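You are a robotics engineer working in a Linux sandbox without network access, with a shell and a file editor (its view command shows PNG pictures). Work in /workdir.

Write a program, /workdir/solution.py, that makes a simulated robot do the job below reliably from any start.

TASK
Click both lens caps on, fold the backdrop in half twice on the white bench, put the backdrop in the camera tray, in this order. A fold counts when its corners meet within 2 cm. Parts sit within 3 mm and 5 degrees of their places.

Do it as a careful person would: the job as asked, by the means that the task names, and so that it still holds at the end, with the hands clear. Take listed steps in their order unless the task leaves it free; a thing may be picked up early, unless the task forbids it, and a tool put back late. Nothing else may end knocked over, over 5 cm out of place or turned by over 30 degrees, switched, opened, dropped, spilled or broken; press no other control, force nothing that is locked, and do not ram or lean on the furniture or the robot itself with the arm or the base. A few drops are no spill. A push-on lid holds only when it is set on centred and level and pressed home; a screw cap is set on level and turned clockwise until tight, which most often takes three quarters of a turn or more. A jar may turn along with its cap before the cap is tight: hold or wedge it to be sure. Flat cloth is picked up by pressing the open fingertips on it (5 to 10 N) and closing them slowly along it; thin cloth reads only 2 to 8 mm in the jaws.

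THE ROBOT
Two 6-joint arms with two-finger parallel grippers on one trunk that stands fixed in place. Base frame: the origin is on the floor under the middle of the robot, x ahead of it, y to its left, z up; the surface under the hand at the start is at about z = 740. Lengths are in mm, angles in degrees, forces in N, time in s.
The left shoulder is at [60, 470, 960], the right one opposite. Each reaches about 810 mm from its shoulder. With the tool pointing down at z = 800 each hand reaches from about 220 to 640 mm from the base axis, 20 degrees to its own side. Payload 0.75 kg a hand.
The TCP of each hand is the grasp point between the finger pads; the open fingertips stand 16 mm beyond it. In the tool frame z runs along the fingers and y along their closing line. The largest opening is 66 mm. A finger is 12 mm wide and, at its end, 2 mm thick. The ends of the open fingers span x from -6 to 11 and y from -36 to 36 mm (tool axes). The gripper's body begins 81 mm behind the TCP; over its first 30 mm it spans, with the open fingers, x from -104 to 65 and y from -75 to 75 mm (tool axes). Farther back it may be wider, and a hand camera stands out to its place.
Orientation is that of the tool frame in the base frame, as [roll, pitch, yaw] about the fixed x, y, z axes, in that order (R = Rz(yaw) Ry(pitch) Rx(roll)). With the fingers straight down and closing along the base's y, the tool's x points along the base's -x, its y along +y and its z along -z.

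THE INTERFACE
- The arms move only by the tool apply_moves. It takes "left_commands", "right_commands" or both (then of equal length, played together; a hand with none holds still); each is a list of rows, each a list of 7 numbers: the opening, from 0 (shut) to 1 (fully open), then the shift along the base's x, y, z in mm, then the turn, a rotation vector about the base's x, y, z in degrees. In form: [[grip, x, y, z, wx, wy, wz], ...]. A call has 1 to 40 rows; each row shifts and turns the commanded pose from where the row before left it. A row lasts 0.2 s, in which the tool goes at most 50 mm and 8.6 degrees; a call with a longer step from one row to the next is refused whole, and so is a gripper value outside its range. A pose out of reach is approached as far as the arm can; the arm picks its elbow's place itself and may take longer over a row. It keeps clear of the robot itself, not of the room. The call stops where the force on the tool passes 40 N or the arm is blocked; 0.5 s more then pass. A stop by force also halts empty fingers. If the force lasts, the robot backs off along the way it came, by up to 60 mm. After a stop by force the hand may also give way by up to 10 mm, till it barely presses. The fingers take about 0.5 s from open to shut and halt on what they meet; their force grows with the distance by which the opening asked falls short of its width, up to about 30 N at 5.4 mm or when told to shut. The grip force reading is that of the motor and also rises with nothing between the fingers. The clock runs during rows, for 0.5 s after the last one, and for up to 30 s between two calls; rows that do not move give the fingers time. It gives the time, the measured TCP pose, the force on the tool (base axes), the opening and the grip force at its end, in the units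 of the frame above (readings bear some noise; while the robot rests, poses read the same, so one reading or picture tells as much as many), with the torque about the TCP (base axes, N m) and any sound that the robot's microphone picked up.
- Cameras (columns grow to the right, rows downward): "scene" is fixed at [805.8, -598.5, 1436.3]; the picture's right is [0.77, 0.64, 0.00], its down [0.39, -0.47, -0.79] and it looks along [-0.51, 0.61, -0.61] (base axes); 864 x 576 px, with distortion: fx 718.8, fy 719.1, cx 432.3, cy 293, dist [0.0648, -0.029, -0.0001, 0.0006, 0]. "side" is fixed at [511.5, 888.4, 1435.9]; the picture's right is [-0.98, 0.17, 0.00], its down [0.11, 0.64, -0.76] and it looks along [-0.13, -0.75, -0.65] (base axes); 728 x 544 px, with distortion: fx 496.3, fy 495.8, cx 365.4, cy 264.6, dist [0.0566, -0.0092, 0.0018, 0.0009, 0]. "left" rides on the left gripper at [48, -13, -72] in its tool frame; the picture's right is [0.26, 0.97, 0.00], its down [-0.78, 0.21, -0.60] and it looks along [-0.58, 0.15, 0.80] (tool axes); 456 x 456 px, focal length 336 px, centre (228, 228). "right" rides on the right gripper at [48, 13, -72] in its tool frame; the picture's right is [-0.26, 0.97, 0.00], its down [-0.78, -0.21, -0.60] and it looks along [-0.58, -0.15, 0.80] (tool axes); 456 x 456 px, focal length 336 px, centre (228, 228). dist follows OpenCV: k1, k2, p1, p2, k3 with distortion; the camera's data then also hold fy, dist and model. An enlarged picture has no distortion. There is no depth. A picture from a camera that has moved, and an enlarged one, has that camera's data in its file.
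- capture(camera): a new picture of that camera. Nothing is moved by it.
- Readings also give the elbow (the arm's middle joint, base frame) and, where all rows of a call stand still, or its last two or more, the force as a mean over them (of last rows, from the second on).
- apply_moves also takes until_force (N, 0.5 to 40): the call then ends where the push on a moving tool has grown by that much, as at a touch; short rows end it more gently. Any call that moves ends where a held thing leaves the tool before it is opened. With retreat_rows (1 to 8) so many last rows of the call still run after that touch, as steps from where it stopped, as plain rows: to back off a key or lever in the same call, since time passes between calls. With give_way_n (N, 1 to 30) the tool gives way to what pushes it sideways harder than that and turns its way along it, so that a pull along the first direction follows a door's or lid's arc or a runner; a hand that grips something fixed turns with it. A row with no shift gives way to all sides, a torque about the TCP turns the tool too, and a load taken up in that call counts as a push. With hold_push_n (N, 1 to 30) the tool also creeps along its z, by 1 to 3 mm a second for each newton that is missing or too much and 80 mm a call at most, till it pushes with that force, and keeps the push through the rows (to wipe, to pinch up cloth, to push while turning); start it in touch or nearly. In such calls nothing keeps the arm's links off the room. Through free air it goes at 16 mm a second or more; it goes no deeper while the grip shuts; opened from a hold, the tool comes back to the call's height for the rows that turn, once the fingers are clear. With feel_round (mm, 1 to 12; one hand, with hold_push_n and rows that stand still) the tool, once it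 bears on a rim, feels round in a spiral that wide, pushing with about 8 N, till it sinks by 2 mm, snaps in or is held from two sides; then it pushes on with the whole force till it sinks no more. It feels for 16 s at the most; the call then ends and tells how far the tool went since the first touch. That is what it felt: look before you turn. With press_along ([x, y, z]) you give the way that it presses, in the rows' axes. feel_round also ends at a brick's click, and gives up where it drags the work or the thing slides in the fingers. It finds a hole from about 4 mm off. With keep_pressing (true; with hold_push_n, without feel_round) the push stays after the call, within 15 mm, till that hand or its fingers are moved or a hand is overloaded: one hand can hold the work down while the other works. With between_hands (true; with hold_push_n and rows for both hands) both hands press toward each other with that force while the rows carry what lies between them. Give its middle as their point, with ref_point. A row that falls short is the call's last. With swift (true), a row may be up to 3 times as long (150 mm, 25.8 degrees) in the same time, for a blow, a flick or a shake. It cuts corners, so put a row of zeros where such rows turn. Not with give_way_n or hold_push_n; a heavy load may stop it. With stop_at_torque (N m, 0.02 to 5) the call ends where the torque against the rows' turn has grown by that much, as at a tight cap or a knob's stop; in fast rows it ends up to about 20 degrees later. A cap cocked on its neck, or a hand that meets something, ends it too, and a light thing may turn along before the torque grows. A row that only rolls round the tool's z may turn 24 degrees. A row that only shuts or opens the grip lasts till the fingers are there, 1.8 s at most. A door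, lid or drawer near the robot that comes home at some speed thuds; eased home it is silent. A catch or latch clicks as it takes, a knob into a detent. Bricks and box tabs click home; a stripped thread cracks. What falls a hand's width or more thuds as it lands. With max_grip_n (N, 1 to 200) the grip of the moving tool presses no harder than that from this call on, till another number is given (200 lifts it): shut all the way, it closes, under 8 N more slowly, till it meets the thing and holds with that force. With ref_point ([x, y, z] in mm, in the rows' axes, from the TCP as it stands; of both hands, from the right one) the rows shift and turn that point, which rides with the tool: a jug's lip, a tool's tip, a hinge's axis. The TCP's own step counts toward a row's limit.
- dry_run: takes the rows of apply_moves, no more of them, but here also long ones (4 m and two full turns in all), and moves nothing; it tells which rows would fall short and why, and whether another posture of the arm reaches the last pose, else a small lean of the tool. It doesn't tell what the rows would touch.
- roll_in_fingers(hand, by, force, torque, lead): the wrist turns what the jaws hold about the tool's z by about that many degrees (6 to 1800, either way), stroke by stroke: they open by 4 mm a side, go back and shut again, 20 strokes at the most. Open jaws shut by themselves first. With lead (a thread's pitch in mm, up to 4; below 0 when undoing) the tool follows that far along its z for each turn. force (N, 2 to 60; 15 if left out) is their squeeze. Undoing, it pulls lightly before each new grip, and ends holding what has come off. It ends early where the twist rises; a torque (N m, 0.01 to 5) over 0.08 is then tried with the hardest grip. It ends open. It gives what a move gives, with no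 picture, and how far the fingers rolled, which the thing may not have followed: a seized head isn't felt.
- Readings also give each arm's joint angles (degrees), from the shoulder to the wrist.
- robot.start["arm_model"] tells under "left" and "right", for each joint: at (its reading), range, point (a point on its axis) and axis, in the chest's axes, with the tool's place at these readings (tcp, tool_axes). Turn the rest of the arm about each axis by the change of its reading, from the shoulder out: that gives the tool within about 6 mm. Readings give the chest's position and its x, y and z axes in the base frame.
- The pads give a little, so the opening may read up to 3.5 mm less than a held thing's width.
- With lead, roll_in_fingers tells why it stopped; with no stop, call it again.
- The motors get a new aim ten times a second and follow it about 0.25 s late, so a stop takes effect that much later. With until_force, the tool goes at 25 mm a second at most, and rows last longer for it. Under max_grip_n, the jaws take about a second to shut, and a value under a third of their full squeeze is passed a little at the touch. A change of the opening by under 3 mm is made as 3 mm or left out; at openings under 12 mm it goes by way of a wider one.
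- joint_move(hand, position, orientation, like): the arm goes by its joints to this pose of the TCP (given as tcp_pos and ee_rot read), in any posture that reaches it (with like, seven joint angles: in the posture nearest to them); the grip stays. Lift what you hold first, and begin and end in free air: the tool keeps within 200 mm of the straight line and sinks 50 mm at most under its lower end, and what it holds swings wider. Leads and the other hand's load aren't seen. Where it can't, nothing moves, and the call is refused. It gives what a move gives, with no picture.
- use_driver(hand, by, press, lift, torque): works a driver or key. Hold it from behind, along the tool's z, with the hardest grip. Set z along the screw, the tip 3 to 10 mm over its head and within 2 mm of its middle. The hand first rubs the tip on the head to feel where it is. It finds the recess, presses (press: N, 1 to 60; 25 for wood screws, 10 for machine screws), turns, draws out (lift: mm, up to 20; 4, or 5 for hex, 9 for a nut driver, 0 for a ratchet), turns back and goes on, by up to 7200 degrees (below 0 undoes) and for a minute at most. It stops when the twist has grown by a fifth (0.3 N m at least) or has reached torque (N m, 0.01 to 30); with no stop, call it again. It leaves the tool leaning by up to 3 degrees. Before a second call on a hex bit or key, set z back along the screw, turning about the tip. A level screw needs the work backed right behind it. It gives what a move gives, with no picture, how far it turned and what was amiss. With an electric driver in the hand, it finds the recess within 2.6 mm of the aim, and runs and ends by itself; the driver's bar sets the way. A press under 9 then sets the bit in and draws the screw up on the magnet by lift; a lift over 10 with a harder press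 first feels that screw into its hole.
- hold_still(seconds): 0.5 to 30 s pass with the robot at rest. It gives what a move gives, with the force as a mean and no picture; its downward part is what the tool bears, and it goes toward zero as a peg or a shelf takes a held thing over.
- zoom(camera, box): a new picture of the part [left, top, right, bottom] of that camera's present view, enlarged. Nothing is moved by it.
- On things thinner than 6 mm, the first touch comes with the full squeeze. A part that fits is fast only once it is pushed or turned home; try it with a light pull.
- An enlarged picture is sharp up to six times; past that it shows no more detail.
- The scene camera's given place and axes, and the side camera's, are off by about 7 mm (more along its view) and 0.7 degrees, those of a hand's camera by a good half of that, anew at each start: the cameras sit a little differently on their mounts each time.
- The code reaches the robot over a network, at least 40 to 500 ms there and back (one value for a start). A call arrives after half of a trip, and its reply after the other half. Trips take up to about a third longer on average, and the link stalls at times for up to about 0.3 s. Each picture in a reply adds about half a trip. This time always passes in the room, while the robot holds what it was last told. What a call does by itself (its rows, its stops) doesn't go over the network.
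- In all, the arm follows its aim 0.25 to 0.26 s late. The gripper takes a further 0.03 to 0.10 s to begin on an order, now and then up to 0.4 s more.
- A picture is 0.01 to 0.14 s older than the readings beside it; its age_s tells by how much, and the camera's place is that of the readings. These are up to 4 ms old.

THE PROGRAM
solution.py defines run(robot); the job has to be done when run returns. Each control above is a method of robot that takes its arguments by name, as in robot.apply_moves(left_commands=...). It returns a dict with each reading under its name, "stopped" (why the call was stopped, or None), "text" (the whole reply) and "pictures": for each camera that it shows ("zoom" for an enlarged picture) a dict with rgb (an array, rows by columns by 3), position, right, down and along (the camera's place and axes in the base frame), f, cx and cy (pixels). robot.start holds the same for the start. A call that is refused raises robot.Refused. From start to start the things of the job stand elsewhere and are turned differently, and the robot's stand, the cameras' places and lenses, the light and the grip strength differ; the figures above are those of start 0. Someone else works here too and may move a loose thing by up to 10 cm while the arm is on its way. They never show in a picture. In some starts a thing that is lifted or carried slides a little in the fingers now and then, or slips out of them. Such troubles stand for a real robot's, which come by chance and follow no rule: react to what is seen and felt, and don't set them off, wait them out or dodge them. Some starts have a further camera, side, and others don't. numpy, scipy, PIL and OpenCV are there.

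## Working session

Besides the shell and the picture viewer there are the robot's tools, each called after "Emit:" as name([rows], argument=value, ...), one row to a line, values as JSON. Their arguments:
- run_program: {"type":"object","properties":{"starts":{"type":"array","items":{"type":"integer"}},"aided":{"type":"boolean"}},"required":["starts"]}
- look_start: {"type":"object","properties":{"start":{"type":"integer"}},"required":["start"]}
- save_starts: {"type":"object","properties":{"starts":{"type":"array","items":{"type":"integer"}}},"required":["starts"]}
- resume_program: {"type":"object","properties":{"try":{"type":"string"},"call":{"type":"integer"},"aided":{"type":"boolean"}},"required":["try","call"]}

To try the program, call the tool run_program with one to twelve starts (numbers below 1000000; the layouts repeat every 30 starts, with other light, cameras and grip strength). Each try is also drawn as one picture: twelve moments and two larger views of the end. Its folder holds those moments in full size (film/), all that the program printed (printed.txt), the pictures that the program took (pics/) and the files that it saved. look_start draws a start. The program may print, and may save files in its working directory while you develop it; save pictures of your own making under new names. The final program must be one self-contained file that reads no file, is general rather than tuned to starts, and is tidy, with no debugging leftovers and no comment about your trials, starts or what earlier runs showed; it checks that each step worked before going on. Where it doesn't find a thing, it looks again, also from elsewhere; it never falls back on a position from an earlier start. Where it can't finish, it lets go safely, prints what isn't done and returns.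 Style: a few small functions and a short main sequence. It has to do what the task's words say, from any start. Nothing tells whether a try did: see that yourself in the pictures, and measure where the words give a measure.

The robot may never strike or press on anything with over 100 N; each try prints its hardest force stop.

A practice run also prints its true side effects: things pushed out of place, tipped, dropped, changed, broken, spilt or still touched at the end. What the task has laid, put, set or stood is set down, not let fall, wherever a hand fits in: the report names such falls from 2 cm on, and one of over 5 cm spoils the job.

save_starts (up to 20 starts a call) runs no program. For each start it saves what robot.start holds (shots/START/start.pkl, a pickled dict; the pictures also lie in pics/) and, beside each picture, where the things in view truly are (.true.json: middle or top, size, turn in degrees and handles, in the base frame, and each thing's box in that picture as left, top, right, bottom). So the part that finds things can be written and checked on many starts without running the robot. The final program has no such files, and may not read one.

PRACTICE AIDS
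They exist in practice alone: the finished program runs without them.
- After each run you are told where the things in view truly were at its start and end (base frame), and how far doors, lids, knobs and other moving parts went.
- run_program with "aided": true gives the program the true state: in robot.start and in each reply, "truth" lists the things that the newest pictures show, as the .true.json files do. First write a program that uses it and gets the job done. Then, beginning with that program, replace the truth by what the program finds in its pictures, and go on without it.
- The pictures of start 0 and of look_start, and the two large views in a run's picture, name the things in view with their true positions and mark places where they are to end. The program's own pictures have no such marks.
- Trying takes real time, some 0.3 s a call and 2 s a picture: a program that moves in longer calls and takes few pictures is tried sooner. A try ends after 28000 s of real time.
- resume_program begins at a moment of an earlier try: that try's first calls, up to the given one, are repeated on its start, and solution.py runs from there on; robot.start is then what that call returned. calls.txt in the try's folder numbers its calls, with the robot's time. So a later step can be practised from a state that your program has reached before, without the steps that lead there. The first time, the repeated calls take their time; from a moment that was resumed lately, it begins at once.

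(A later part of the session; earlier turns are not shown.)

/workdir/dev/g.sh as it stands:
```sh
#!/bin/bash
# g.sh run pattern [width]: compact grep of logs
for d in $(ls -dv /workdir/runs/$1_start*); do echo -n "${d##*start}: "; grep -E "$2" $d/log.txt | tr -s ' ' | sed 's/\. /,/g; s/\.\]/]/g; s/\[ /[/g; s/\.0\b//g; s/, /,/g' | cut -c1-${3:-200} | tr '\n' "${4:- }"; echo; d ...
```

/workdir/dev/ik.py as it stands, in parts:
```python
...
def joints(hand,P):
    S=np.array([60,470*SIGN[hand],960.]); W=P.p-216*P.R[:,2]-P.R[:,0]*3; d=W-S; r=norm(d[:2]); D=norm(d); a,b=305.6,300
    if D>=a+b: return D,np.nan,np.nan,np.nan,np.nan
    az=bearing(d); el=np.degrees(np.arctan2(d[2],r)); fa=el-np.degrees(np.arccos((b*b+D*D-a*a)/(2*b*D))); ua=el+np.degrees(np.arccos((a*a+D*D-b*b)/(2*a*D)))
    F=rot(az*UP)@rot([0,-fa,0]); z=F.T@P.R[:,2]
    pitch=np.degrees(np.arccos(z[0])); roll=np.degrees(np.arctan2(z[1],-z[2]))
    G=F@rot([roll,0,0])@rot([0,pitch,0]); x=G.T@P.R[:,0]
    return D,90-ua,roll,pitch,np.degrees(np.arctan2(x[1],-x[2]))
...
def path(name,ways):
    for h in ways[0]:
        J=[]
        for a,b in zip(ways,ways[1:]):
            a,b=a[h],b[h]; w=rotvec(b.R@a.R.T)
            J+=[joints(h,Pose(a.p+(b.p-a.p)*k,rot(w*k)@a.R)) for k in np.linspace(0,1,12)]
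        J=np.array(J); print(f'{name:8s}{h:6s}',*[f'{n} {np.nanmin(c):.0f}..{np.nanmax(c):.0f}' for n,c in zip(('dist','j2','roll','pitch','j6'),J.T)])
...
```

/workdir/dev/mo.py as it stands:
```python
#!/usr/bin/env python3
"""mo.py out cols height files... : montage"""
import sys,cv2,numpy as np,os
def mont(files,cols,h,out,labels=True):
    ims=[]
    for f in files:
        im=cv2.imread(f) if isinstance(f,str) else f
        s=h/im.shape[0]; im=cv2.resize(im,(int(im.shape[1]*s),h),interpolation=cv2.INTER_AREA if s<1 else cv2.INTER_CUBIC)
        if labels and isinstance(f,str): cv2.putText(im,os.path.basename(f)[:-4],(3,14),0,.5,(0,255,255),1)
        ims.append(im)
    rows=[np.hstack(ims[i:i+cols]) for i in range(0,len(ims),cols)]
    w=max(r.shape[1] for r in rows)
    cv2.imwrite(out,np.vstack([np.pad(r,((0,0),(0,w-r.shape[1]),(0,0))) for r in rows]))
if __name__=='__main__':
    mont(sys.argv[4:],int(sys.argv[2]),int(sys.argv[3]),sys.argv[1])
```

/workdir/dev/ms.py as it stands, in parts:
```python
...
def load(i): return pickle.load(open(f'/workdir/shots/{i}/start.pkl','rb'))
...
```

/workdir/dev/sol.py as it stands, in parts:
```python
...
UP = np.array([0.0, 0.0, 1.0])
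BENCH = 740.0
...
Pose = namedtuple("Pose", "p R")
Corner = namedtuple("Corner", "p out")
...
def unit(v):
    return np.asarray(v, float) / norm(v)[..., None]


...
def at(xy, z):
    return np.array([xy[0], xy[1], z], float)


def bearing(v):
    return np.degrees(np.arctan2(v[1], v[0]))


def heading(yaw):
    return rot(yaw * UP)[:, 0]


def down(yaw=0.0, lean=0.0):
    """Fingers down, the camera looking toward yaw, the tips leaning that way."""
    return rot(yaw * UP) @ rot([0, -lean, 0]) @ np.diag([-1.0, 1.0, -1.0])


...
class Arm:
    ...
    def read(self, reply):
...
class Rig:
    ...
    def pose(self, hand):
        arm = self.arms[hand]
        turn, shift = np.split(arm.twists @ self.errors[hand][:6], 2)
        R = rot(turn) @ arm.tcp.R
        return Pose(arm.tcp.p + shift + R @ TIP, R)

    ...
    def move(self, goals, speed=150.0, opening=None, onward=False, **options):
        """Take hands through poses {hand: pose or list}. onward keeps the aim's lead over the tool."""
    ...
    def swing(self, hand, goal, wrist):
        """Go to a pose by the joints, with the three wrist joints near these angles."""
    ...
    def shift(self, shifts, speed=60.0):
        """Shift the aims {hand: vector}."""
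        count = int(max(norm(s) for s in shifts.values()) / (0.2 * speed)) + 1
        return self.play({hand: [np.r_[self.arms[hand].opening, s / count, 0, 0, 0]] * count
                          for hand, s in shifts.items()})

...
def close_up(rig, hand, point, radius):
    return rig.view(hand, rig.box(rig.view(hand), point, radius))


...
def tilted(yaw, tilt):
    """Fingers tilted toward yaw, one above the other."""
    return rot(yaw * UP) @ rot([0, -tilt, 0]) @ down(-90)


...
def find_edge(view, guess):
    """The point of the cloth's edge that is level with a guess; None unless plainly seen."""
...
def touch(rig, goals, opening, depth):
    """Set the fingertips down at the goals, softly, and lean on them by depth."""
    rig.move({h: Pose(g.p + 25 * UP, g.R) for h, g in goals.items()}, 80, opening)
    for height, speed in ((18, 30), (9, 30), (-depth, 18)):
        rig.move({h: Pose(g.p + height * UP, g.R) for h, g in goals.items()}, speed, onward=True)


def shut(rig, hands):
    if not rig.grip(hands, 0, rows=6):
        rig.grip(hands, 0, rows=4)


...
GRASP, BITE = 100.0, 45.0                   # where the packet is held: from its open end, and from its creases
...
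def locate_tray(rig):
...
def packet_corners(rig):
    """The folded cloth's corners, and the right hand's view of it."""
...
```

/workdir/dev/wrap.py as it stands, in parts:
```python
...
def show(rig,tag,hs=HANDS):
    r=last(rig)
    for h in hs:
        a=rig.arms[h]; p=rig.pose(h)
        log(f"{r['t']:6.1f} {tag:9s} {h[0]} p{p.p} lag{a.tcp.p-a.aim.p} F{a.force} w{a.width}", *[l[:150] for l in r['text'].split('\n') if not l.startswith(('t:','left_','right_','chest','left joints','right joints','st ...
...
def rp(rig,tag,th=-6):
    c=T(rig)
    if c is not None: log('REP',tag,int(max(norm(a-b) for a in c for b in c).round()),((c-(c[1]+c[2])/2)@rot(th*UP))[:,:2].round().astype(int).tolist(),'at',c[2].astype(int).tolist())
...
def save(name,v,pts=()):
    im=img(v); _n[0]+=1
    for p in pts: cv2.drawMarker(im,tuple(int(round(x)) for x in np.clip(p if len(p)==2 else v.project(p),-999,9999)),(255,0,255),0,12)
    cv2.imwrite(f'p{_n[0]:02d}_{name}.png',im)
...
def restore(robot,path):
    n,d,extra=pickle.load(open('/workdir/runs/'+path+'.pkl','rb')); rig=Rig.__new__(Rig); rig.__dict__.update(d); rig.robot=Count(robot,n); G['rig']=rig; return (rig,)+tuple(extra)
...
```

```bash
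cd /workdir; dev/g.sh 037 "^REP (stroked|folded|scooped|end)|^BITE" 60 | sed 's/REP //g; s/ at \[[0-9,-]*\]\?//g'; dev/g.sh 037 '^EVENT|TROUBLE' 110 | grep -E 'EVENT|TROU'; dev/g.sh 037 'touch +r' 70 '\n' | grep -v '^$' | awk 'NR%4==0' | cut -c1-70;  python3 dev/mo.py /tmp/m.png 8 250 $(for s in 2 7 10 13 17 20 4 18 32 37 40 43; do ls runs/037_start$s/p*_packet.png runs/037_start$s/p*_end.png; done)
```

```text
2: stroked 39 [[26,21],[0,2],[0,-2],[29,25]] folded 9 [[-2,2],[0,3],[0,-3],[3,6]] scooped 10 [[0,4],[0,3],[0,-3],[4,7]] BITE 50 end 10 [[-2,4],[2,3],[-2,-3],[1,6]] 
4: stroked 43 [[27,17],[0,4],[0,-4],[32,25]] folded 12 [[-5,-6],[0,4],[0,-4],[2,1]] scooped 10 [[-4,-5],[0,3],[0,-3],[2,1]] BITE 50 end 17 [[-8,-7],[3,6],[-3,-6],[-4,0]] 
7: stroked 33 [[22,10],[0,4],[0,-4],[26,17]] folded 9 [[-1,-3],[1,4],[-1,-4],[4,3]] scooped 10 [[1,-2],[1,4],[-1,-4],[5,4]] BITE 51 end 16 [[4,-2],[4,7],[-4,-7],[7,4]] 
10: stroked 34 [[23,11],[0,3],[0,-3],[27,18]] folded 10 [[-2,0],[0,3],[0,-3],[2,6]] scooped 10 [[-1,1],[0,3],[0,-3],[3,6]] BITE 52 end 13 [[-8,-2],[2,4],[-2,-4],[-1,2]] 
13: stroked 33 [[22,11],[-2,3],[2,-3],[27,19]] folded 10 [[-4,-2],[-2,3],[2,-3],[2,5]] scooped 8 [[-2,0],[-2,3],[2,-3],[2,5]] BITE 51 end 13 [[-6,0],[4,6],[-4,-6],[-4,2]] 
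17: stroked 40 [[29,14],[-1,2],[1,-2],[34,19]] folded 8 [[-3,0],[-1,2],[1,-2],[3,5]] scooped 9 [[0,3],[0,3],[0,-3],[3,5]] BITE 52 end 12 [[-4,3],[3,5],[-3,-5],[-2,3]] 
18: stroked 35 [[25,9],[0,4],[0,-4],[29,14]] folded 9 [[-4,-4],[0,4],[0,-4],[1,1]] scooped 10 [[-6,-3],[0,4],[0,-4],[0,2]] BITE 53 end 67 [[-58,-26],[0,5],[0,-5],[-50,-16]] 
20: stroked 37 [[30,10],[-1,3],[1,-3],[32,17]] folded 10 [[-1,-1],[0,3],[0,-3],[2,6]] scooped 10 [[1,3],[-1,3],[1,-3],[3,6]] BITE 50 end 11 [[-6,0],[3,5],[-3,-5],[1,5]] 
32: stroked 30 [[18,4],[0,3],[0,-3],[24,16]] folded 18 [[-14,-9],[0,3],[0,-3],[-7,1]] scooped 12 [[-10,-4],[0,3],[0,-3],[-7,1]] BITE 51 end 17 [[-12,-3],[3,4],[-3,-4],[-12,2]] 
37: stroked 41 [[33,9],[-1,2],[1,-2],[36,18]] folded 10 [[-3,-3],[-1,2],[1,-2],[2,6]] scooped 8 [[0,2],[-1,2],[1,-2],[2,6]] BITE 52 end 13 [[-3,4],[1,4],[-1,-4],[-2,10]] 
40: stroked 28 [[17,2],[1,4],[-1,-4],[24,10]] folded 29 [[16,2],[0,4],[0,-4],[25,11]] scooped 28 [[17,2],[0,4],[0,-4],[25,10]] BITE 52 end 24 [[2,-4],[4,6],[-4,-6],[17,6]] 
43: stroked 36 [[27,10],[-2,3],[2,-3],[32,14]] folded 8 [[-3,0],[-2,2],[2,-2],[4,4]] scooped 8 [[-2,1],[-2,2],[2,-2],[5,5]] BITE 51 end 18 [[-12,0],[1,3],[-1,-3],[4,8]] 
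2: EVENT call 79 t 105.5 None right hand out of reach,approached as far as the arm can: row 6 (row 6: joint 2 at  
4: EVENT call 79 t 109.2 None right hand out of reach,approached as far as the arm can: row 6 (row 6: joint 2 at  
7: EVENT call 79 t 123.7 None right hand out of reach,approached as far as the arm can: row 7 (row 7: joint 2 at  
10: EVENT call 79 t 131.6 None right hand out of reach,approached as far as the arm can: row 7 (row 7: joint 2 at  
13: EVENT call 79 t 94.8 None right hand out of reach,approached as far as the arm can: row 7 (row 7: joint 2 at i 
17: EVENT call 79 t 118.3 None right hand out of reach,approached as far as the arm can: row 7 (row 7: joint 2 at  
20: EVENT call 79 t 110.2 None right hand out of reach,approached as far as the arm can: row 7 (row 7: joint 2 at  
32: EVENT call 79 t 102.5 None right hand out of reach,approached as far as the arm can: row 7 (row 7: joint 2 at  
37: EVENT call 79 t 106 None right hand out of reach,approached as far as the arm can: row 7 (row 7: joint 2 at it EVENT call 114 t 150.4 stopped in row 5 (left hand): the held thing left the tool; the commanded pose is now t 
40: EVENT call 79 t 107.5 None right hand out of reach,approached as far as the arm can: row 6 (row 6: joint 2 at  
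43: EVENT call 79 t 98.2 None right hand out of reach,approached as far as the arm can: row 6 (row 6: joint 2 at i 
 103.7 touch r p[535.9 -104,747.7] lag[-3,-3.9 6.2] F[-6.7 -5,8.1] w0
 107.3 touch r p[538.9 -102.6 746.8] lag[-2.3 -2.2 4.7] F[-3.9 -4.4 7.
 121.4 touch r p[531.2 -114,747.7] lag[-3.1 -1.6 9.1] F[-9.9 -7.4 9.6]
 129.2 touch r p[529,-110.3 743.9] lag[-4,-5.4 2.5] F[-3.8 -2.6 3.7] w
 92.8 touch r p[535.3 -104.7 746.9] lag[-3.7 -3.8 5.7] F[-11.4 -9.6 8,
 116.2 touch r p[537.7 -111.5 746.8] lag[-1.3 0.9 12.9] F[-8.1 -6,10.1
 104.8 touch r p[533.6 -112.1 745.5] lag[0.7 -1.6 9.7] F[-5.4 -4.4 9.5
 108.1 touch r p[533.6 -117,746.5] lag[-4.6 -7,4.5] F[-12.5 -9.5 7.1] 
 100.5 touch r p[531.9 -110.5 747.4] lag[-1.2 -1.9 9.9] F[0.8 2.2 8.3]
 103.9 touch r p[531.8 -127.6 746.9] lag[-1.7 -2.1 6.5] F[-13.7 -9.7 9
 105.7 touch r p[528.5 -115.8 746.2] lag[-1.5 -2.7 8.8] F[-7.3 -5.2 10
 96.4 touch r p[533.8 -119.1 745.6] lag[-0.5 -4.9 9,] F[-9.5 -7.5 8,] 
```

View /tmp/m.png

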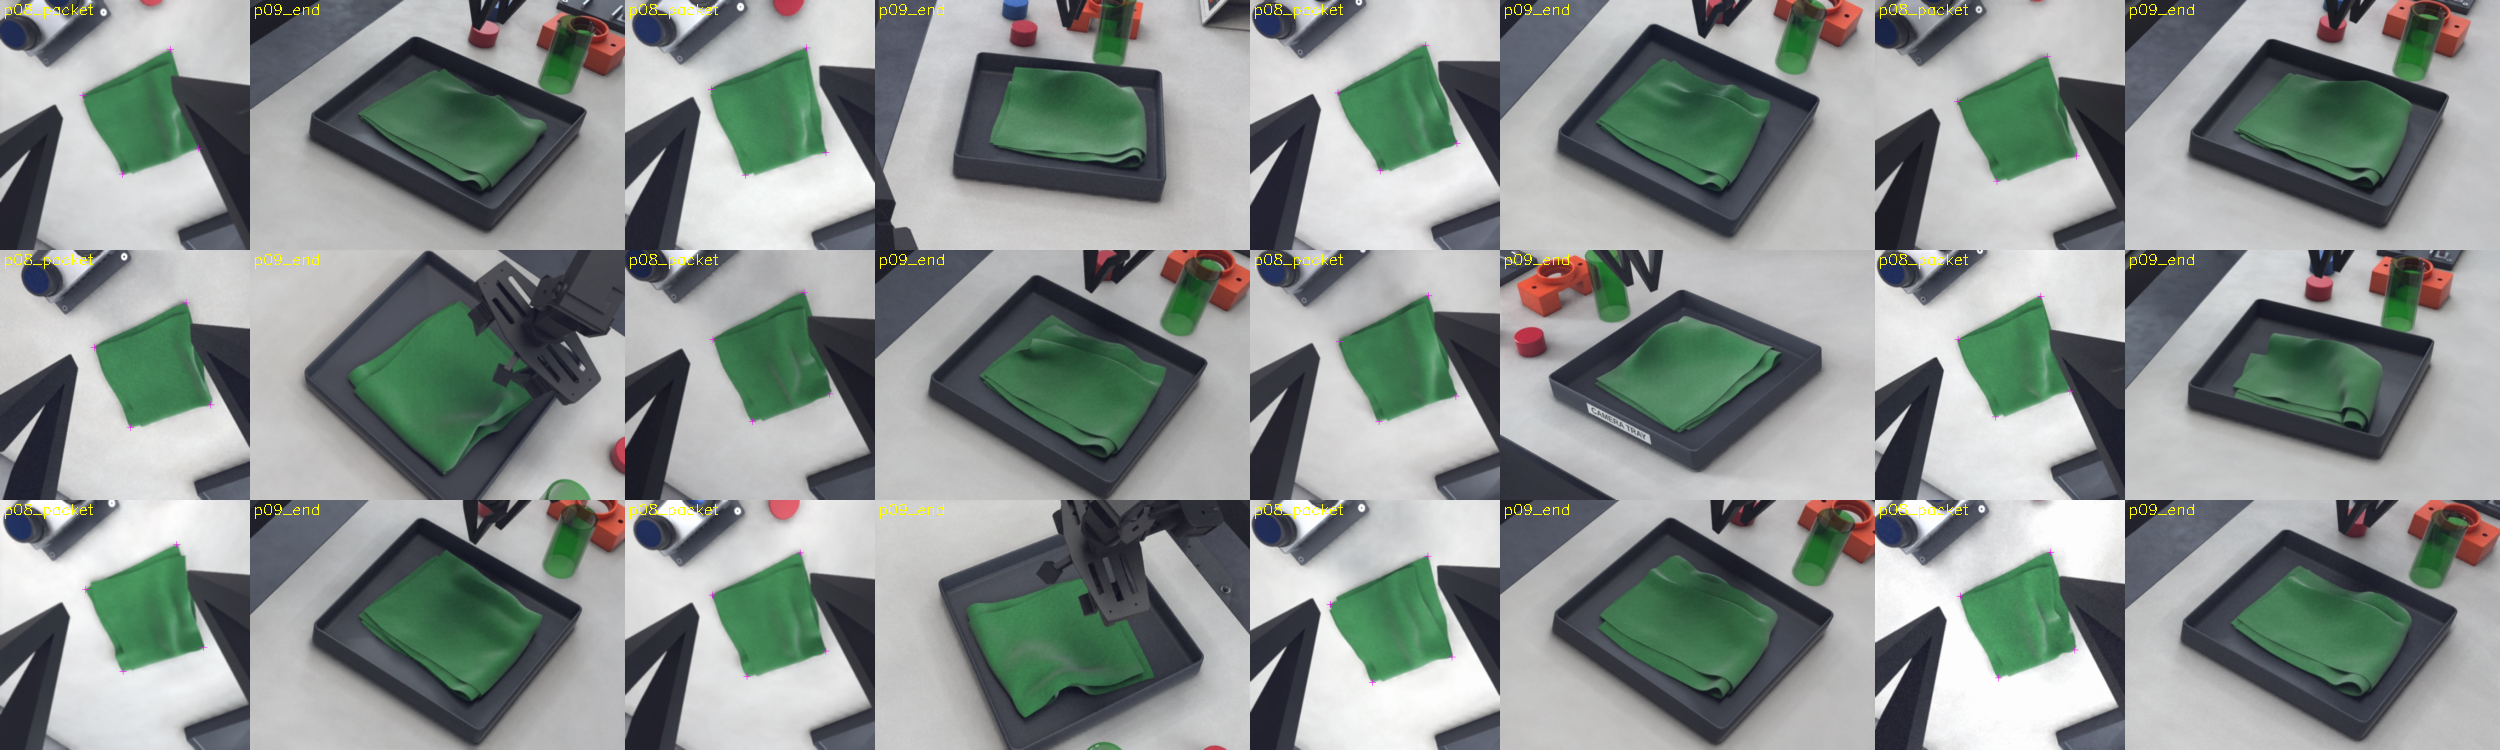

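```bash
cd /workdir; for s in 2 7 10 13 17 20 4 18 32 37 40 43; do echo -n "$s: "; grep -E 'touch +l|shut +l' runs/037_start$s/log.txt | tail -2 | tr -s ' ' | cut -d' ' -f3- | tr '\n' ' '; echo; done; grep -E '^FAR|REP' runs/037_start40/log.txt | cut -c1-110; ls runs/037_start18/film | head -20;  python3 dev/mo.py /tmp/m.png 6 300 runs/037_start40/p0[1-6]_far.png runs/037_start32/p0[1-6]_far.png
```

```text
2: touch l p[402.6 -54. 763. ] lag[-2. 2.5 -2.4] F[-7.6 14.6 11.4] w43.2 shut l p[472.9 -79.8 756.9] lag[-3.1 2. -9.9] F[-1. 0.6 2. ] w7.3 
7: touch l p[404.3 -53.3 760.6] lag[-0.1 4. -5. ] F[-4.1 8.7 7. ] w43.4 shut l p[472.9 -88.8 758.9] lag[ -3. 2.7 -10.3] F[-4.5 8.2 4.4] w4.3 
10: touch l p[390.4 -48.4 759.6] lag[-2.8 3.9 -5.5] F[-4.5 10.4 6.3] w43.9 shut l p[465. -74.6 755.3] lag[-2.6 3.4 -9.7] F[-2.5 6.8 3.4] w4.2 
13: touch l p[401.2 -46.3 760.8] lag[-3. 3.4 -3.8] F[-6.5 13.6 9.2] w43.8 shut l p[472. -73.2 755.4] lag[-3.4 3.4 -9.8] F[-1. 1.7 3. ] w3.1 
17: touch l p[401.9 -48.8 762.3] lag[-1.7 3.1 -2.7] F[-7.3 13.6 10.3] w43.3 shut l p[473. -79.7 759. ] lag[ -3.2 3.7 -10.9] F[-3.2 6. 4. ] w7.6 
20: touch l p[400.8 -52.2 760.8] lag[-2.2 4.4 -5.7] F[-5.5 12.2 8.2] w43.5 shut l p[470.2 -83.7 756.8] lag[-3.6 2.5 -9.2] F[-2.1 4. 3.9] w3.5 
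4: touch l p[393.6 -48. 760.3] lag[-1.4 3.6 -6.6] F[-2.3 4.3 4.2] w43.8 shut l p[464.2 -77.9 757.6] lag[ -3.9 2.7 -10.8] F[-4.9 10.1 5.7] w3.2 
18: touch l p[403.4 -47.2 760.4] lag[-3.9 4.2 -6.6] F[-4.2 9.6 5.6] w43.7 shut l p[476.6 -76.2 757.2] lag[ -4.4 2.3 -11.4] F[-1.5 1. 1.8] w3.1 
32: touch l p[404.5 -52.2 761.1] lag[-2.3 3.3 -4.3] F[-5.1 11.4 9.8] w43.5 shut l p[475.3 -76.9 754.6] lag[ -2.9 4.1 -10. ] F[-3.5 6.4 3.7] w3.1 
37: touch l p[403.8 -50.9 760.3] lag[-0.9 4.5 -5.4] F[-4. 11.4 6.9] w43.7 shut l p[474.5 -83.7 759.2] lag[0. 0. 0.] F[-0.6 -0.8 0.6] w3.1 
40: touch l p[405.8 -44.8 760.5] lag[-2.6 3.7 -5.8] F[-5.1 11.6 7.3] w43.6 shut l p[478.1 -75.8 758.4] lag[-2.1 3.3 -8.5] F[-2.5 4.9 4.5] w4.0 
43: touch l p[398.9 -49.2 760. ] lag[-2.9 3.1 -6.4] F[-6.8 11.8 9.1] w43.4 shut l p[469. -79.3 755. ] lag[ -3.2 3.4 -10.7] F[-3.7 8. 3.6] w3.4 
FAR [ 548.7 -169.6] off guess [-7.5 -0.5] ('-c2', array([3., 5.]), '-c3', array([ -44., -393.]))
REP far 406 [[2, 402], [2, 4], [-2, -4], [4, 397]] at [546, -175, 744]
FAR [ 582.4 -150.5] off guess [ 1.  -4.4] ('-c2', array([38., 24.]), '-c3', array([2., 5.]))
REP far 41 [[21, 11], [2, 4], [-2, -4], [32, 19]] at [544, -174, 745]
REP stroked 28 [[17, 2], [1, 4], [-1, -4], [24, 10]] at [551, -179, 743]
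FAR [ 571.4 -170.4] off guess [22.2 -4.7] ('-c2', array([20.,  9.]), '-c3', array([-6., -2.]))
REP far 28 [[17, 2], [1, 4], [-1, -4], [24, 10]] at [551, -179, 743]
FAR [ 579.6 -163.3] off guess [-12.8 -11.7] ('-c2', array([29., 16.]), '-c3', array([3., 5.]))
REP far 28 [[17, 2], [1, 4], [-1, -4], [24, 10]] at [551, -179, 743]
FAR [ 580.5 -162.8] off guess [-7.3 -4.7] ('-c2', array([30., 16.]), '-c3', array([4., 4.]))
REP far 29 [[17, 2], [1, 4], [-1, -4], [24, 11]] at [551, -179, 743]
FAR [ 580.2 -163.2] off guess [5.2 1.5] ('-c2', array([29., 16.]), '-c3', array([3., 4.]))
REP far 29 [[17, 2], [1, 4], [-1, -4], [24, 11]] at [551, -179, 743]
REP matched 29 [[17, 2], [1, 4], [-1, -4], [24, 11]] at [551, -179, 743]
REP folded 29 [[16, 2], [0, 4], [0, -4], [25, 11]] at [552, -179, 743]
REP scooped 28 [[17, 2], [0, 4], [0, -4], [25, 10]] at [555, -180, 743]
REP end 24 [[2, -4], [4, 6], [-4, -6], [17, 6]] at [368, 343, 746]
00_0s.png
01_12s.png
02_31s.png
03_45s.png
04_58s.png
05_77s.png
06_90s.png
07_107s.png
08_120s.png
09_138s.png
10_166s.png
11_176s.png
```

View /tmp/m.png

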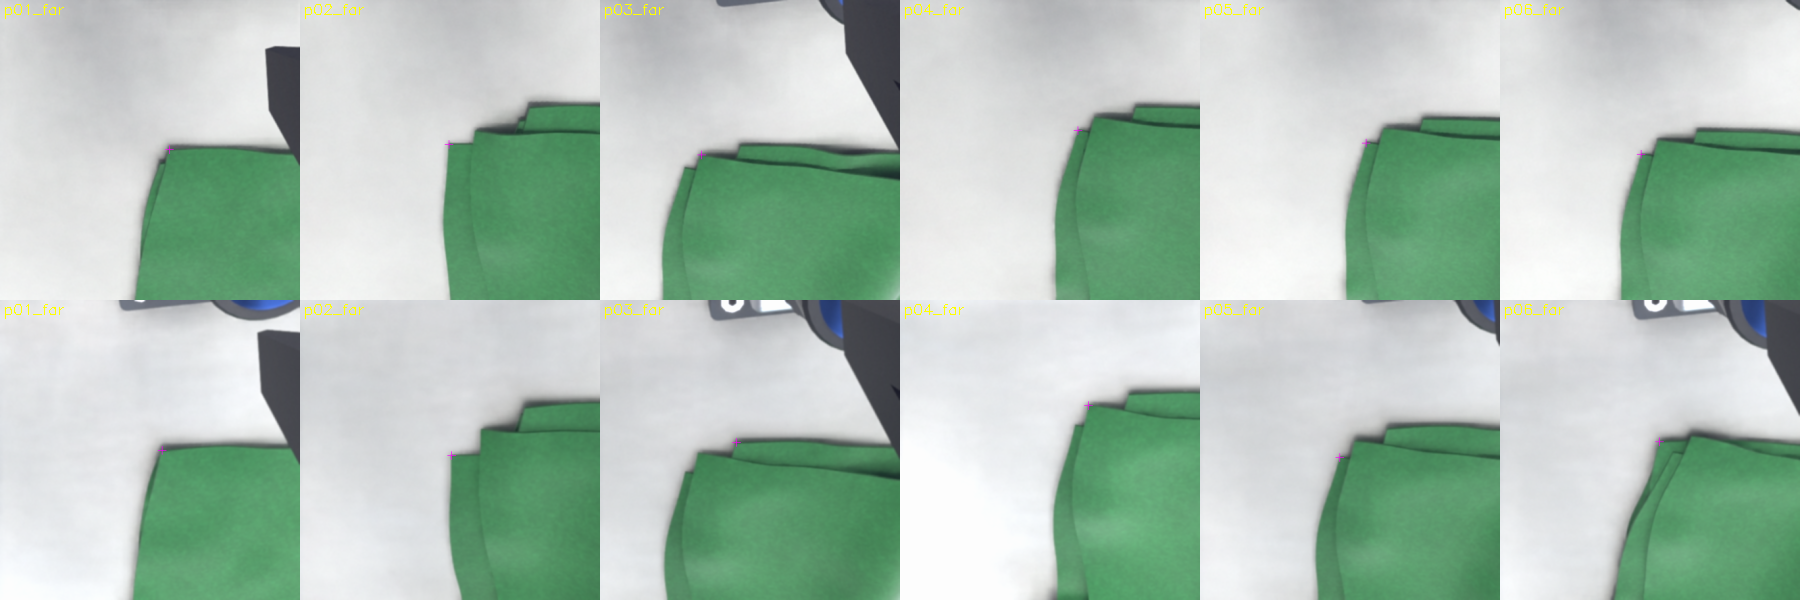

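```bash
cd /workdir; grep CHECK runs/037_start18/log.txt; cat > solution.py <<'EOF'
import sys; sys.path.insert(0,'/workdir/dev')
from wrap import *
def look(rig,tag):
    save(tag,close_up(rig,'right',rig.pose('left').p,70)); save(tag+'L',rig.view('left')); show(rig,tag,['left']); rp(rig,tag)
def run(robot):
    rig,=restore(robot,'037_start18/page')
    rig.swing("left", Pose(np.array([380, 150, BENCH + 230]), down(-30)), (0, 80, 0))
    tray = locate_tray(rig)
    corners, view = packet_corners(rig)
    along = unit(corners[0].p - corners[1].p)
    guess = Corner(corners[1].p + GRASP * along, np.cross(UP, along))
    edge = find_edge(view, guess) or guess
    rig.move({"right": Pose(np.array([410, -240, BENCH + 90]), down(85,22))})
    rig.move({"left": Pose(np.array([400, 150, BENCH + 230]), tilted(-5, 30))}, 200)
    rig.swing("left", Pose(np.array([400, 60, BENCH + 160]), tilted(-5, 55)), (110, -50, -160))
    way = heading(bearing(-guess.out) - 10)
    R = tilted(bearing(way), 55)
    start = Pose(at(edge.p - 11 * way, BENCH + 20), R)
    rig.move({"left": Pose(start.p + 70 * UP, R)}, opening=44)
    touch(rig, {"left": start}, 44, 2); look(rig,'down')
    rig.shift({"left": 45 * way}, speed=30); look(rig,'half')
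    rig.shift({"left": 33 * way}, speed=30); look(rig,'slid')
    shut(rig, ["left"]); look(rig,'shut')
    rig.shift({"left": 35 * UP}, speed=30); look(rig,'up')
    rig.shift({"left": 45 * UP}, speed=30); look(rig,'up2')
EOF
```

```text
CHECK flat 44 t 48.9
CHECK lay1 60 t 80.8
CHECK page 97 t 120.3
```

Emit:
resume_program(try="037_start18", call=97, aided=true)

```text
start 18: the program ran to its end; ended at 157 s after 36 calls; force stops 0; side effects: backdrop is still touched; picture: runs/038_start18/film.png
truly, at the start (base frame, mm): lens cap middle [309.0, -250.0, 747.0], turned -61.0 degrees; lens cap middle [469.0, -375.0, 747.0], turned -87.0 degrees; backdrop middle [495.0, 29.0, 751.0], its own corners [[350.0, 154.0, 741.0], [403.0, -125.0, 741.0], [639.0, -96.0, 741.0], [592.0, 188.0, 741.0]], 53% lying open; white bench top [595.0, 470.0, 740.0], turned -90.0 degrees; backdrop tray top [465.0, 405.0, 744.0], turned -90.0 degrees; camera tray middle [465.0, 405.0, 757.0], turned -90.0 degrees
truly, at the end (base frame, mm): lens cap middle [309.0, -250.0, 747.0], turned -61.0 degrees; lens cap middle [469.0, -375.0, 747.0], turned -87.0 degrees; backdrop middle [526.0, -69.0, 750.0], its own corners [[580.0, -169.0, 746.0], [588.0, -166.0, 741.0], [588.0, -173.0, 743.0], [590.0, -168.0, 744.0]], 24% lying open; white bench top [595.0, 470.0, 740.0], turned -90.0 degrees; backdrop tray top [465.0, 405.0, 744.0], turned -90.0 degrees; filter bowl middle [575.0, -630.0, 790.0], turned -90.0 degrees
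```

```bash
cd /workdir; cut -c1-130 runs/038_start18/log.txt | tail -15; python3 dev/mo.py /tmp/m.png 6 380 runs/038_start18/p*_{down,half,slid,shut,up,up2}.png runs/038_start18/p*_{down,half,slid,shut,up,up2}L.png
```

```text
TRAY (array([464.3, 407.3]), array([-0.,  1.]))
 143.0 down      l p[410.4 -49.1 760.5] lag[-2.2  5.7 -6.4] F[-5.2  9.8  7.2] w43.7
REP down 9 [[-4, -4], [0, 4], [0, -4], [1, 1]] at [556, -172, 743]
 145.9 half      l p[448.1 -68.6 760.7] lag[-6.9  2.  -6.8] F[-10.4  14.8   9.6] w43.7
REP half 9 [[-4, -3], [0, 4], [0, -4], [1, 1]] at [562, -173, 743]
 148.3 slid      l p[478.5 -80.7 760.6] lag[-7.7  1.3 -7.5] F[-10.7  13.9  10. ] w43.7
REP slid 8 [[-2, -4], [0, 4], [0, -4], [2, 2]] at [585, -173, 743]
 152.0 shut      l p[482.3 -78.4 758.2] lag[-4.   3.6 -9.9] F[-1.5  3.7  3.2] w2.1
REP shut 9 [[-3, -3], [0, 4], [0, -4], [2, 1]] at [589, -174, 743]
EVENT call 126 t 154.4 None left hand out of reach, approached as far as the arm can: row 6 (row 6: joint 6 at its end (1 is at th
 154.4 up        l p[479.3 -72.1 761.9] lag[0. 0. 0.] F[  7.2 -12.9  -8.7] w2.1 left hand out of reach, approached as far as the a
REP up 8 [[-4, -2], [0, 4], [0, -4], [1, 2]] at [587, -173, 743]
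EVENT call 130 t 156.4 None left hand out of reach, approached as far as the arm can: row 4 (row 4: joint 6 at its end (1 is at th
 156.4 up2       l p[479.  -70.8 777.8] lag[0. 0. 0.] F[ 4.5 -9.5 -5.3] w2.1 left hand out of reach, approached as far as the arm 
REP up2 10 [[-8, 0], [0, 3], [0, -3], [2, 2]] at [588, -173, 743]
```

View /tmp/m.png

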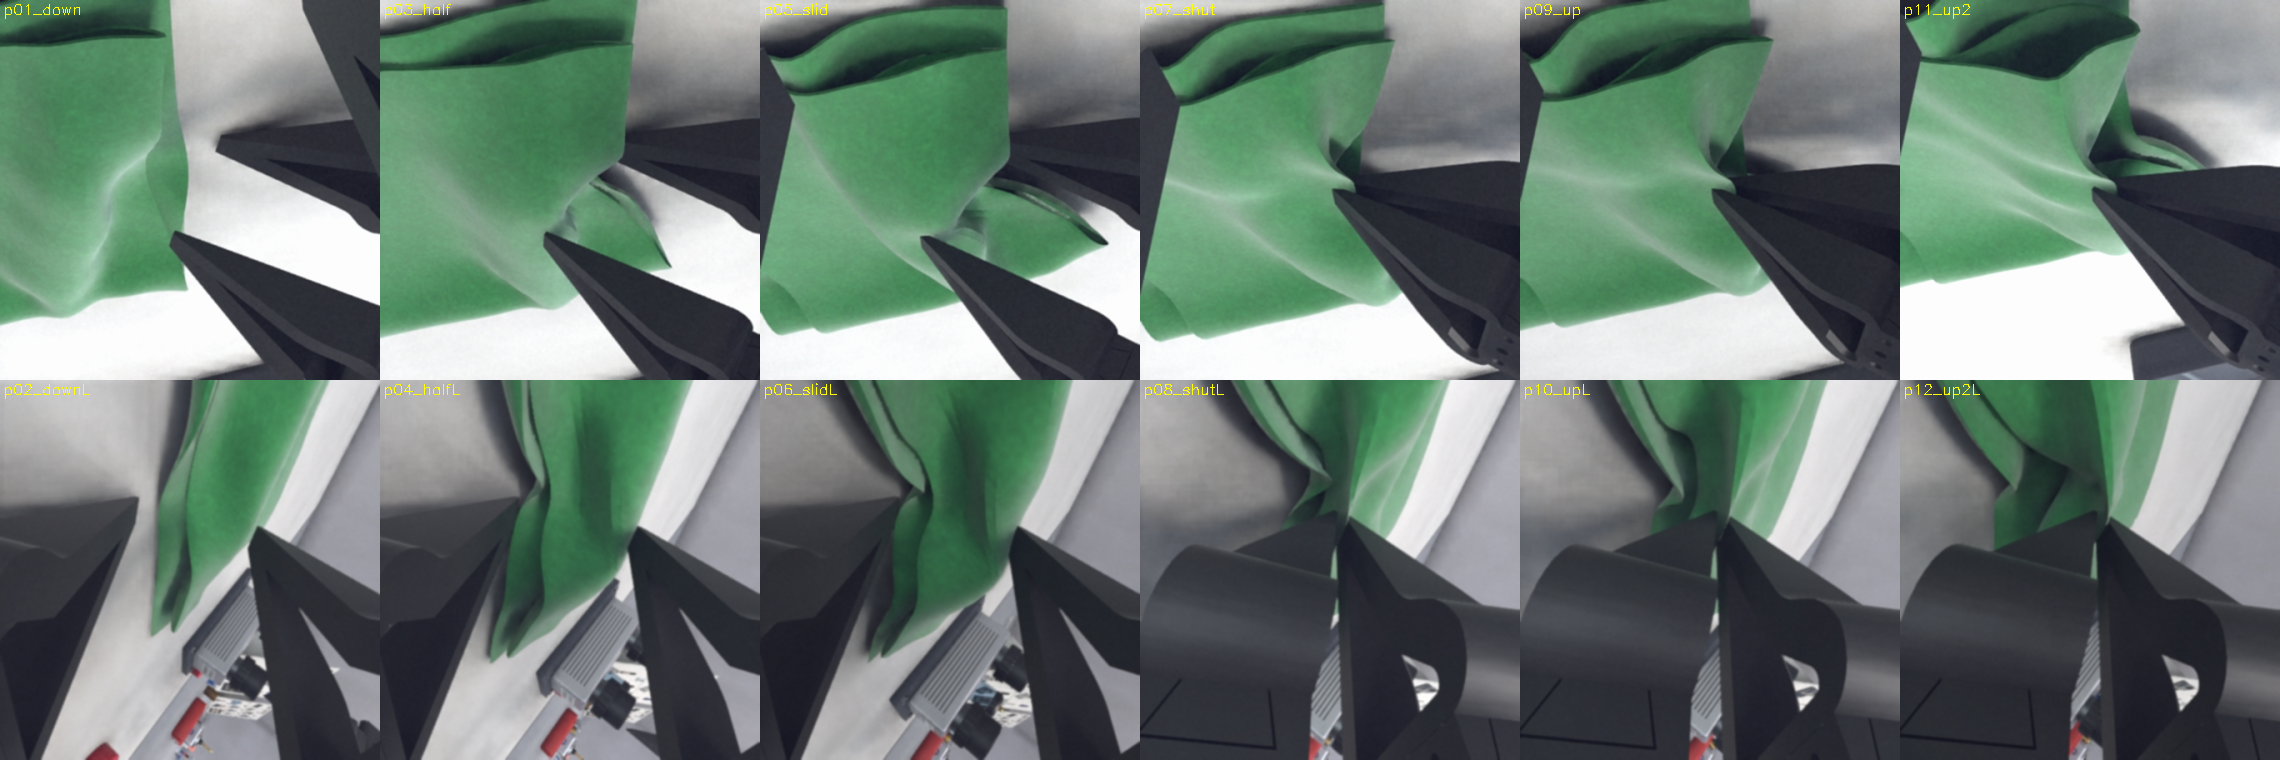

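```bash
cd /workdir; dev/g.sh 036 'shut +l' 75 '\n' | grep -v '^$' | awk 'NR%2==0' | sed 's/.*w/w/' | tr '\n' ' '; python3 - <<'EOF'
s=open('solution.py').read()
s=s[:s.index("    way = heading")]+'''    way = -guess.out
    R = tilted(bearing(way), 57)
    start = Pose(at(edge.p - 35 * along + (14 - 12) * way, BENCH + 20), R)
    rig.move({"left": Pose(start.p + 70 * UP, R)}, opening=44)
    touch(rig, {"left": start}, 44, 2); look(rig,'down')
    rig.shift({"left": 18 * way + 10 * along}, speed=30); look(rig,'half')
    rig.shift({"left": 20 * way + 60 * along}, speed=40); look(rig,'slid')
    rig.shift({"left": 18 * way - 50 * along}, speed=40); look(rig,'slid2')
    shut(rig, ["left"]); look(rig,'shut')
    rig.shift({"left": 50 * UP}, speed=30); look(rig,'up')
'''
open('solution.py','w').write(s)
EOF
```

```text
w1.9 w3.2 w8.5 w3.1 w7.1 w8.7 w3.4 w6.8 w3.1 w9 w4 w4.2 
```

Emit:
resume_program(try="037_start18", call=97, aided=true)

```text
start 18: the program ran to its end; ended at 168 s after 36 calls; force stops 0; side effects: backdrop is still touched; picture: runs/039_start18/film.png
truly, at the start (base frame, mm): lens cap middle [309.0, -250.0, 747.0], turned -61.0 degrees; lens cap middle [469.0, -375.0, 747.0], turned -87.0 degrees; backdrop middle [495.0, 29.0, 751.0], its own corners [[350.0, 154.0, 741.0], [403.0, -125.0, 741.0], [639.0, -96.0, 741.0], [592.0, 188.0, 741.0]], 53% lying open; white bench top [595.0, 470.0, 740.0], turned -90.0 degrees; backdrop tray top [465.0, 405.0, 744.0], turned -90.0 degrees; camera tray middle [465.0, 405.0, 757.0], turned -90.0 degrees
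truly, at the end (base frame, mm): lens cap middle [309.0, -250.0, 747.0], turned -61.0 degrees; lens cap middle [469.0, -375.0, 747.0], turned -87.0 degrees; backdrop middle [504.0, -59.0, 756.0], its own corners [[544.0, -167.0, 745.0], [553.0, -165.0, 742.0], [547.0, -169.0, 743.0], [550.0, -164.0, 744.0]], 24% lying open; white bench top [595.0, 470.0, 740.0], turned -90.0 degrees; backdrop tray top [465.0, 405.0, 744.0], turned -90.0 degrees; filter bowl middle [575.0, -630.0, 790.0], turned -90.0 degrees
```

```bash
cd /workdir; cut -c1-130 runs/039_start18/log.txt | tail -13; python3 dev/mo.py /tmp/m.png 6 340 runs/039_start18/p*_{down,half,slid,slid2,shut,up}.png runs/039_start18/p*_{down,half,slid,slid2,shut,up}L.png
```

```text
 143.9 down      l p[414.5 -88.7 760.6] lag[-1.2  2.9 -4.7] F[-7.1 16.4 10.3] w43.4
REP down 9 [[-4, -4], [0, 4], [0, -4], [1, 1]] at [556, -172, 743]
 146.0 half      l p[420.9 -90.8 760.9] lag[-14.3  -5.4  -4.4] F[-11.4  15.   10.8] w43.4
REP half 9 [[-4, -4], [0, 4], [0, -4], [1, 1]] at [556, -172, 743]
 148.8 slid      l p[444.  -50.6 760.9] lag[-22.  -19.3  -3.6] F[ -4.6 -14.2   4.7] w43.2
REP slid 9 [[-5, -2], [1, 4], [-1, -4], [1, 2]] at [548, -172, 743]
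 151.5 slid2     l p[473.8 -79.4 760.8] lag[-1.1  2.9 -4.8] F[-13.2  21.2  13.4] w43.4
REP slid2 9 [[-5, -3], [1, 4], [-1, -4], [2, 2]] at [555, -173, 743]
 163.9 shut      l p[473.  -80.1 753.9] lag[ -1.8   2.2 -11.6] F[-1.7  3.   5.2] w8.3
REP shut 9 [[-4, -3], [1, 4], [-1, -4], [2, 1]] at [557, -173, 743]
EVENT call 130 t 167.0 None left hand out of reach, approached as far as the arm can: row 9 (row 9: joint 6 at its end (1 is at th
 167.0 up        l p[469.2 -73.2 773. ] lag[0. 0. 0.] F[  5.3 -11.3  -6.8] w8.3 left hand out of reach, approached as far as the a
REP up 10 [[-6, -1], [3, 2], [-3, -2], [0, 3]] at [547, -169, 743]
```

View /tmp/m.png

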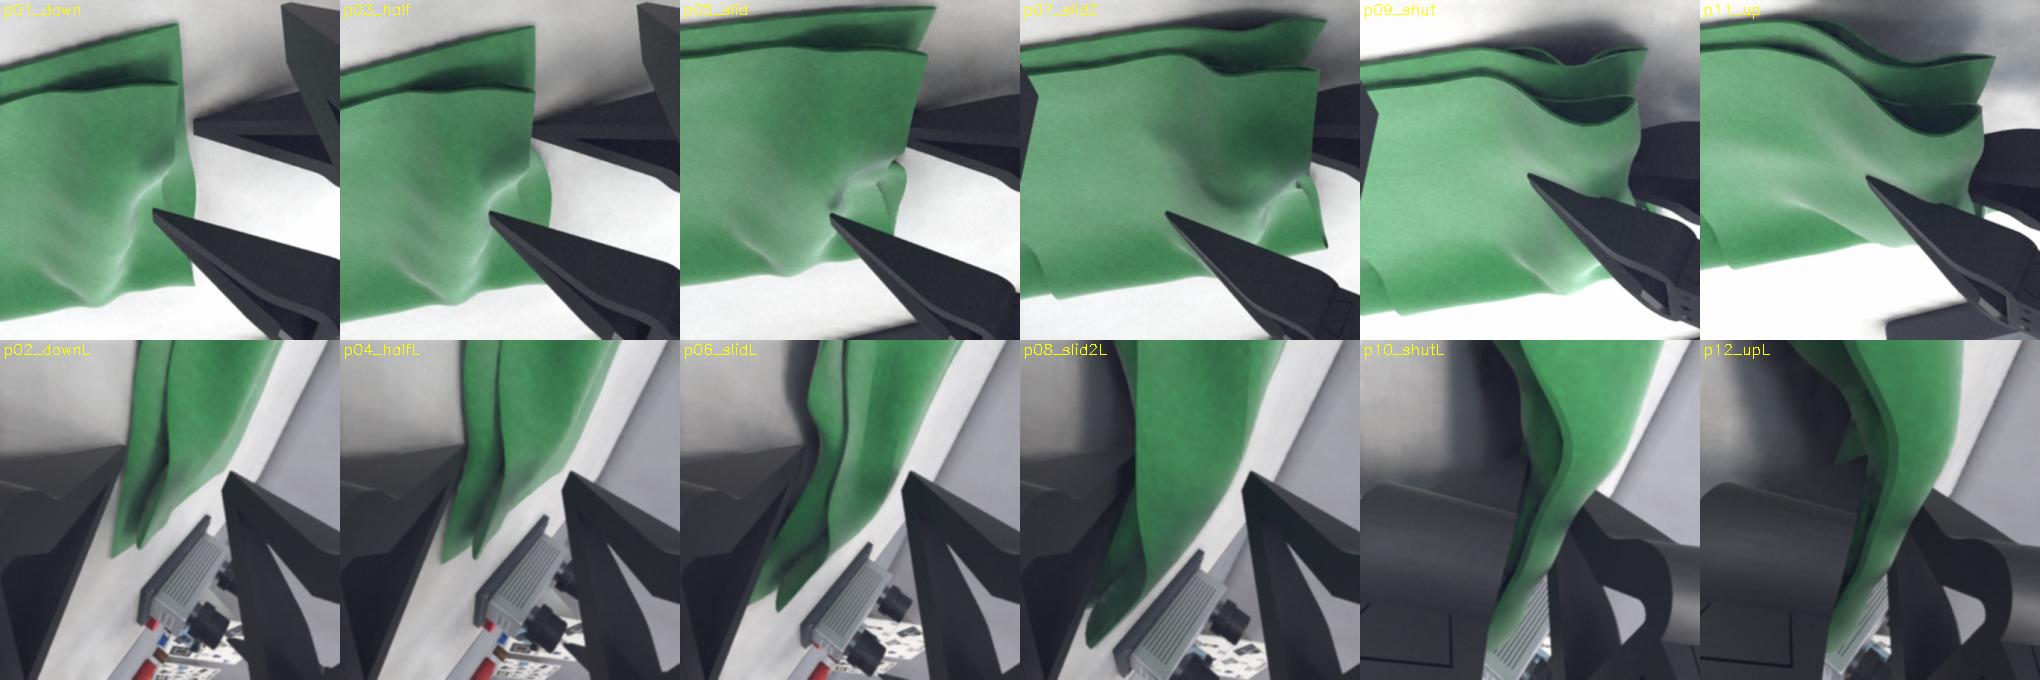

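```bash
cd /workdir/dev; python3 -c "
from ik import *
from sol import tilted
P=lambda x,y,z,R:Pose(np.array([x,y,740.+z]),R)
def f(*a):
    D,j2,r,p,j6=joints('left',P(*a[:3],tilted(*a[3:]))); print(a,'D',round(D),'j2',round(j2),'roll',round(180-r),'pitch',round(-p),'j7',round((-j6-180+180)%360-180))
for a in [(400,60,160,-5,55),(414,-88,20,-12,57),(473,-80,14,-12,57),(473,-80,35,-12,57),(473,-80,35,-20,55),(473,-80,35,-5,57),(473,-80,35,0,57),(473,-50,35,-12,57),(460,-50,35,-12,50),(430,10,40,-35,55),(425,120,55,-62,55),(465,200,65,-100,50),(465,270,68,-100,45),(465,380,50,-100,45),(465,450,28,-100,35),(465,462,28,-100,15),(465,462,158,-100,15),(465,450,28,-90,35),(465,462,158,-90,15)]: f(*a)
"; grep -h EVENT ../runs/039_start18/log.txt | head -2; grep -h -m1 'joint 6' ../runs/039_start18/log.txt | head -c 400; python3 -c "
import pickle; s=pickle.load(open('/workdir/shots/2/start.pkl','rb')); print(s['arm_model']['left']['range'])"
```

```text
(400, 60, 160, -5, 55) D 435 j2 38 roll 108 pitch -50 j7 -159
(414, -88, 20, -12, 57) D 558 j2 76 roll 108 pitch -50 j7 -165
(473, -80, 14, -12, 57) D 573 j2 80 roll 110 pitch -46 j7 -172
(473, -80, 35, -12, 57) D 570 j2 77 roll 111 pitch -46 j7 -173
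(473, -80, 35, -20, 55) D 554 j2 73 roll 109 pitch -37 j7 -175
(473, -80, 35, -5, 57) D 589 j2 83 roll 117 pitch -56 j7 -177
(473, -80, 35, 0, 57) D 603 j2 92 roll 121 pitch -65 j7 177
(473, -50, 35, -12, 57) D 543 j2 71 roll 104 pitch -43 j7 -164
(460, -50, 35, -12, 50) D 545 j2 69 roll 117 pitch -43 j7 -175
(430, 10, 40, -35, 55) D 428 j2 53 roll 52 pitch -24 j7 -125
(425, 120, 55, -62, 55) D 343 j2 42 roll 316 pitch -33 j7 -68
(465, 200, 65, -100, 50) D 444 j2 50 roll 242 pitch -60 j7 -36
(465, 270, 68, -100, 45) D 431 j2 46 roll 233 pitch -62 j7 -37
(465, 380, 50, -100, 45) D 433 j2 48 roll 226 pitch -68 j7 -46
(465, 450, 28, -100, 35) D 436 j2 49 roll 216 pitch -64 j7 -45
(465, 462, 28, -100, 15) D 415 j2 41 roll 199 pitch -51 j7 -29
(465, 462, 158, -100, 15) D 440 j2 28 roll 195 pitch -71 j7 -22
(465, 450, 28, -90, 35) D 415 j2 46 roll 221 pitch -58 j7 -42
(465, 462, 158, -90, 15) D 431 j2 26 roll 196 pitch -67 j7 -13
EVENT call 130 t 167.0 None left hand out of reach, approached as far as the arm can: row 9 (row 9: joint 6 at its end (1 is at the shoulder); short by 7.0 mm
EVENT call 130 t 167.0 None left hand out of reach, approached as far as the arm can: row 9 (row 9: joint 6 at its end (1 is at the shoulder); short by 7.0 mm
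[[-175.0, 175.0], [-104.0, 70.0], [0.0, 0.0], [2.0, 178.0], [-175.0, 175.0], [-105.0, 126.0], [-175.0, 175.0]]
```

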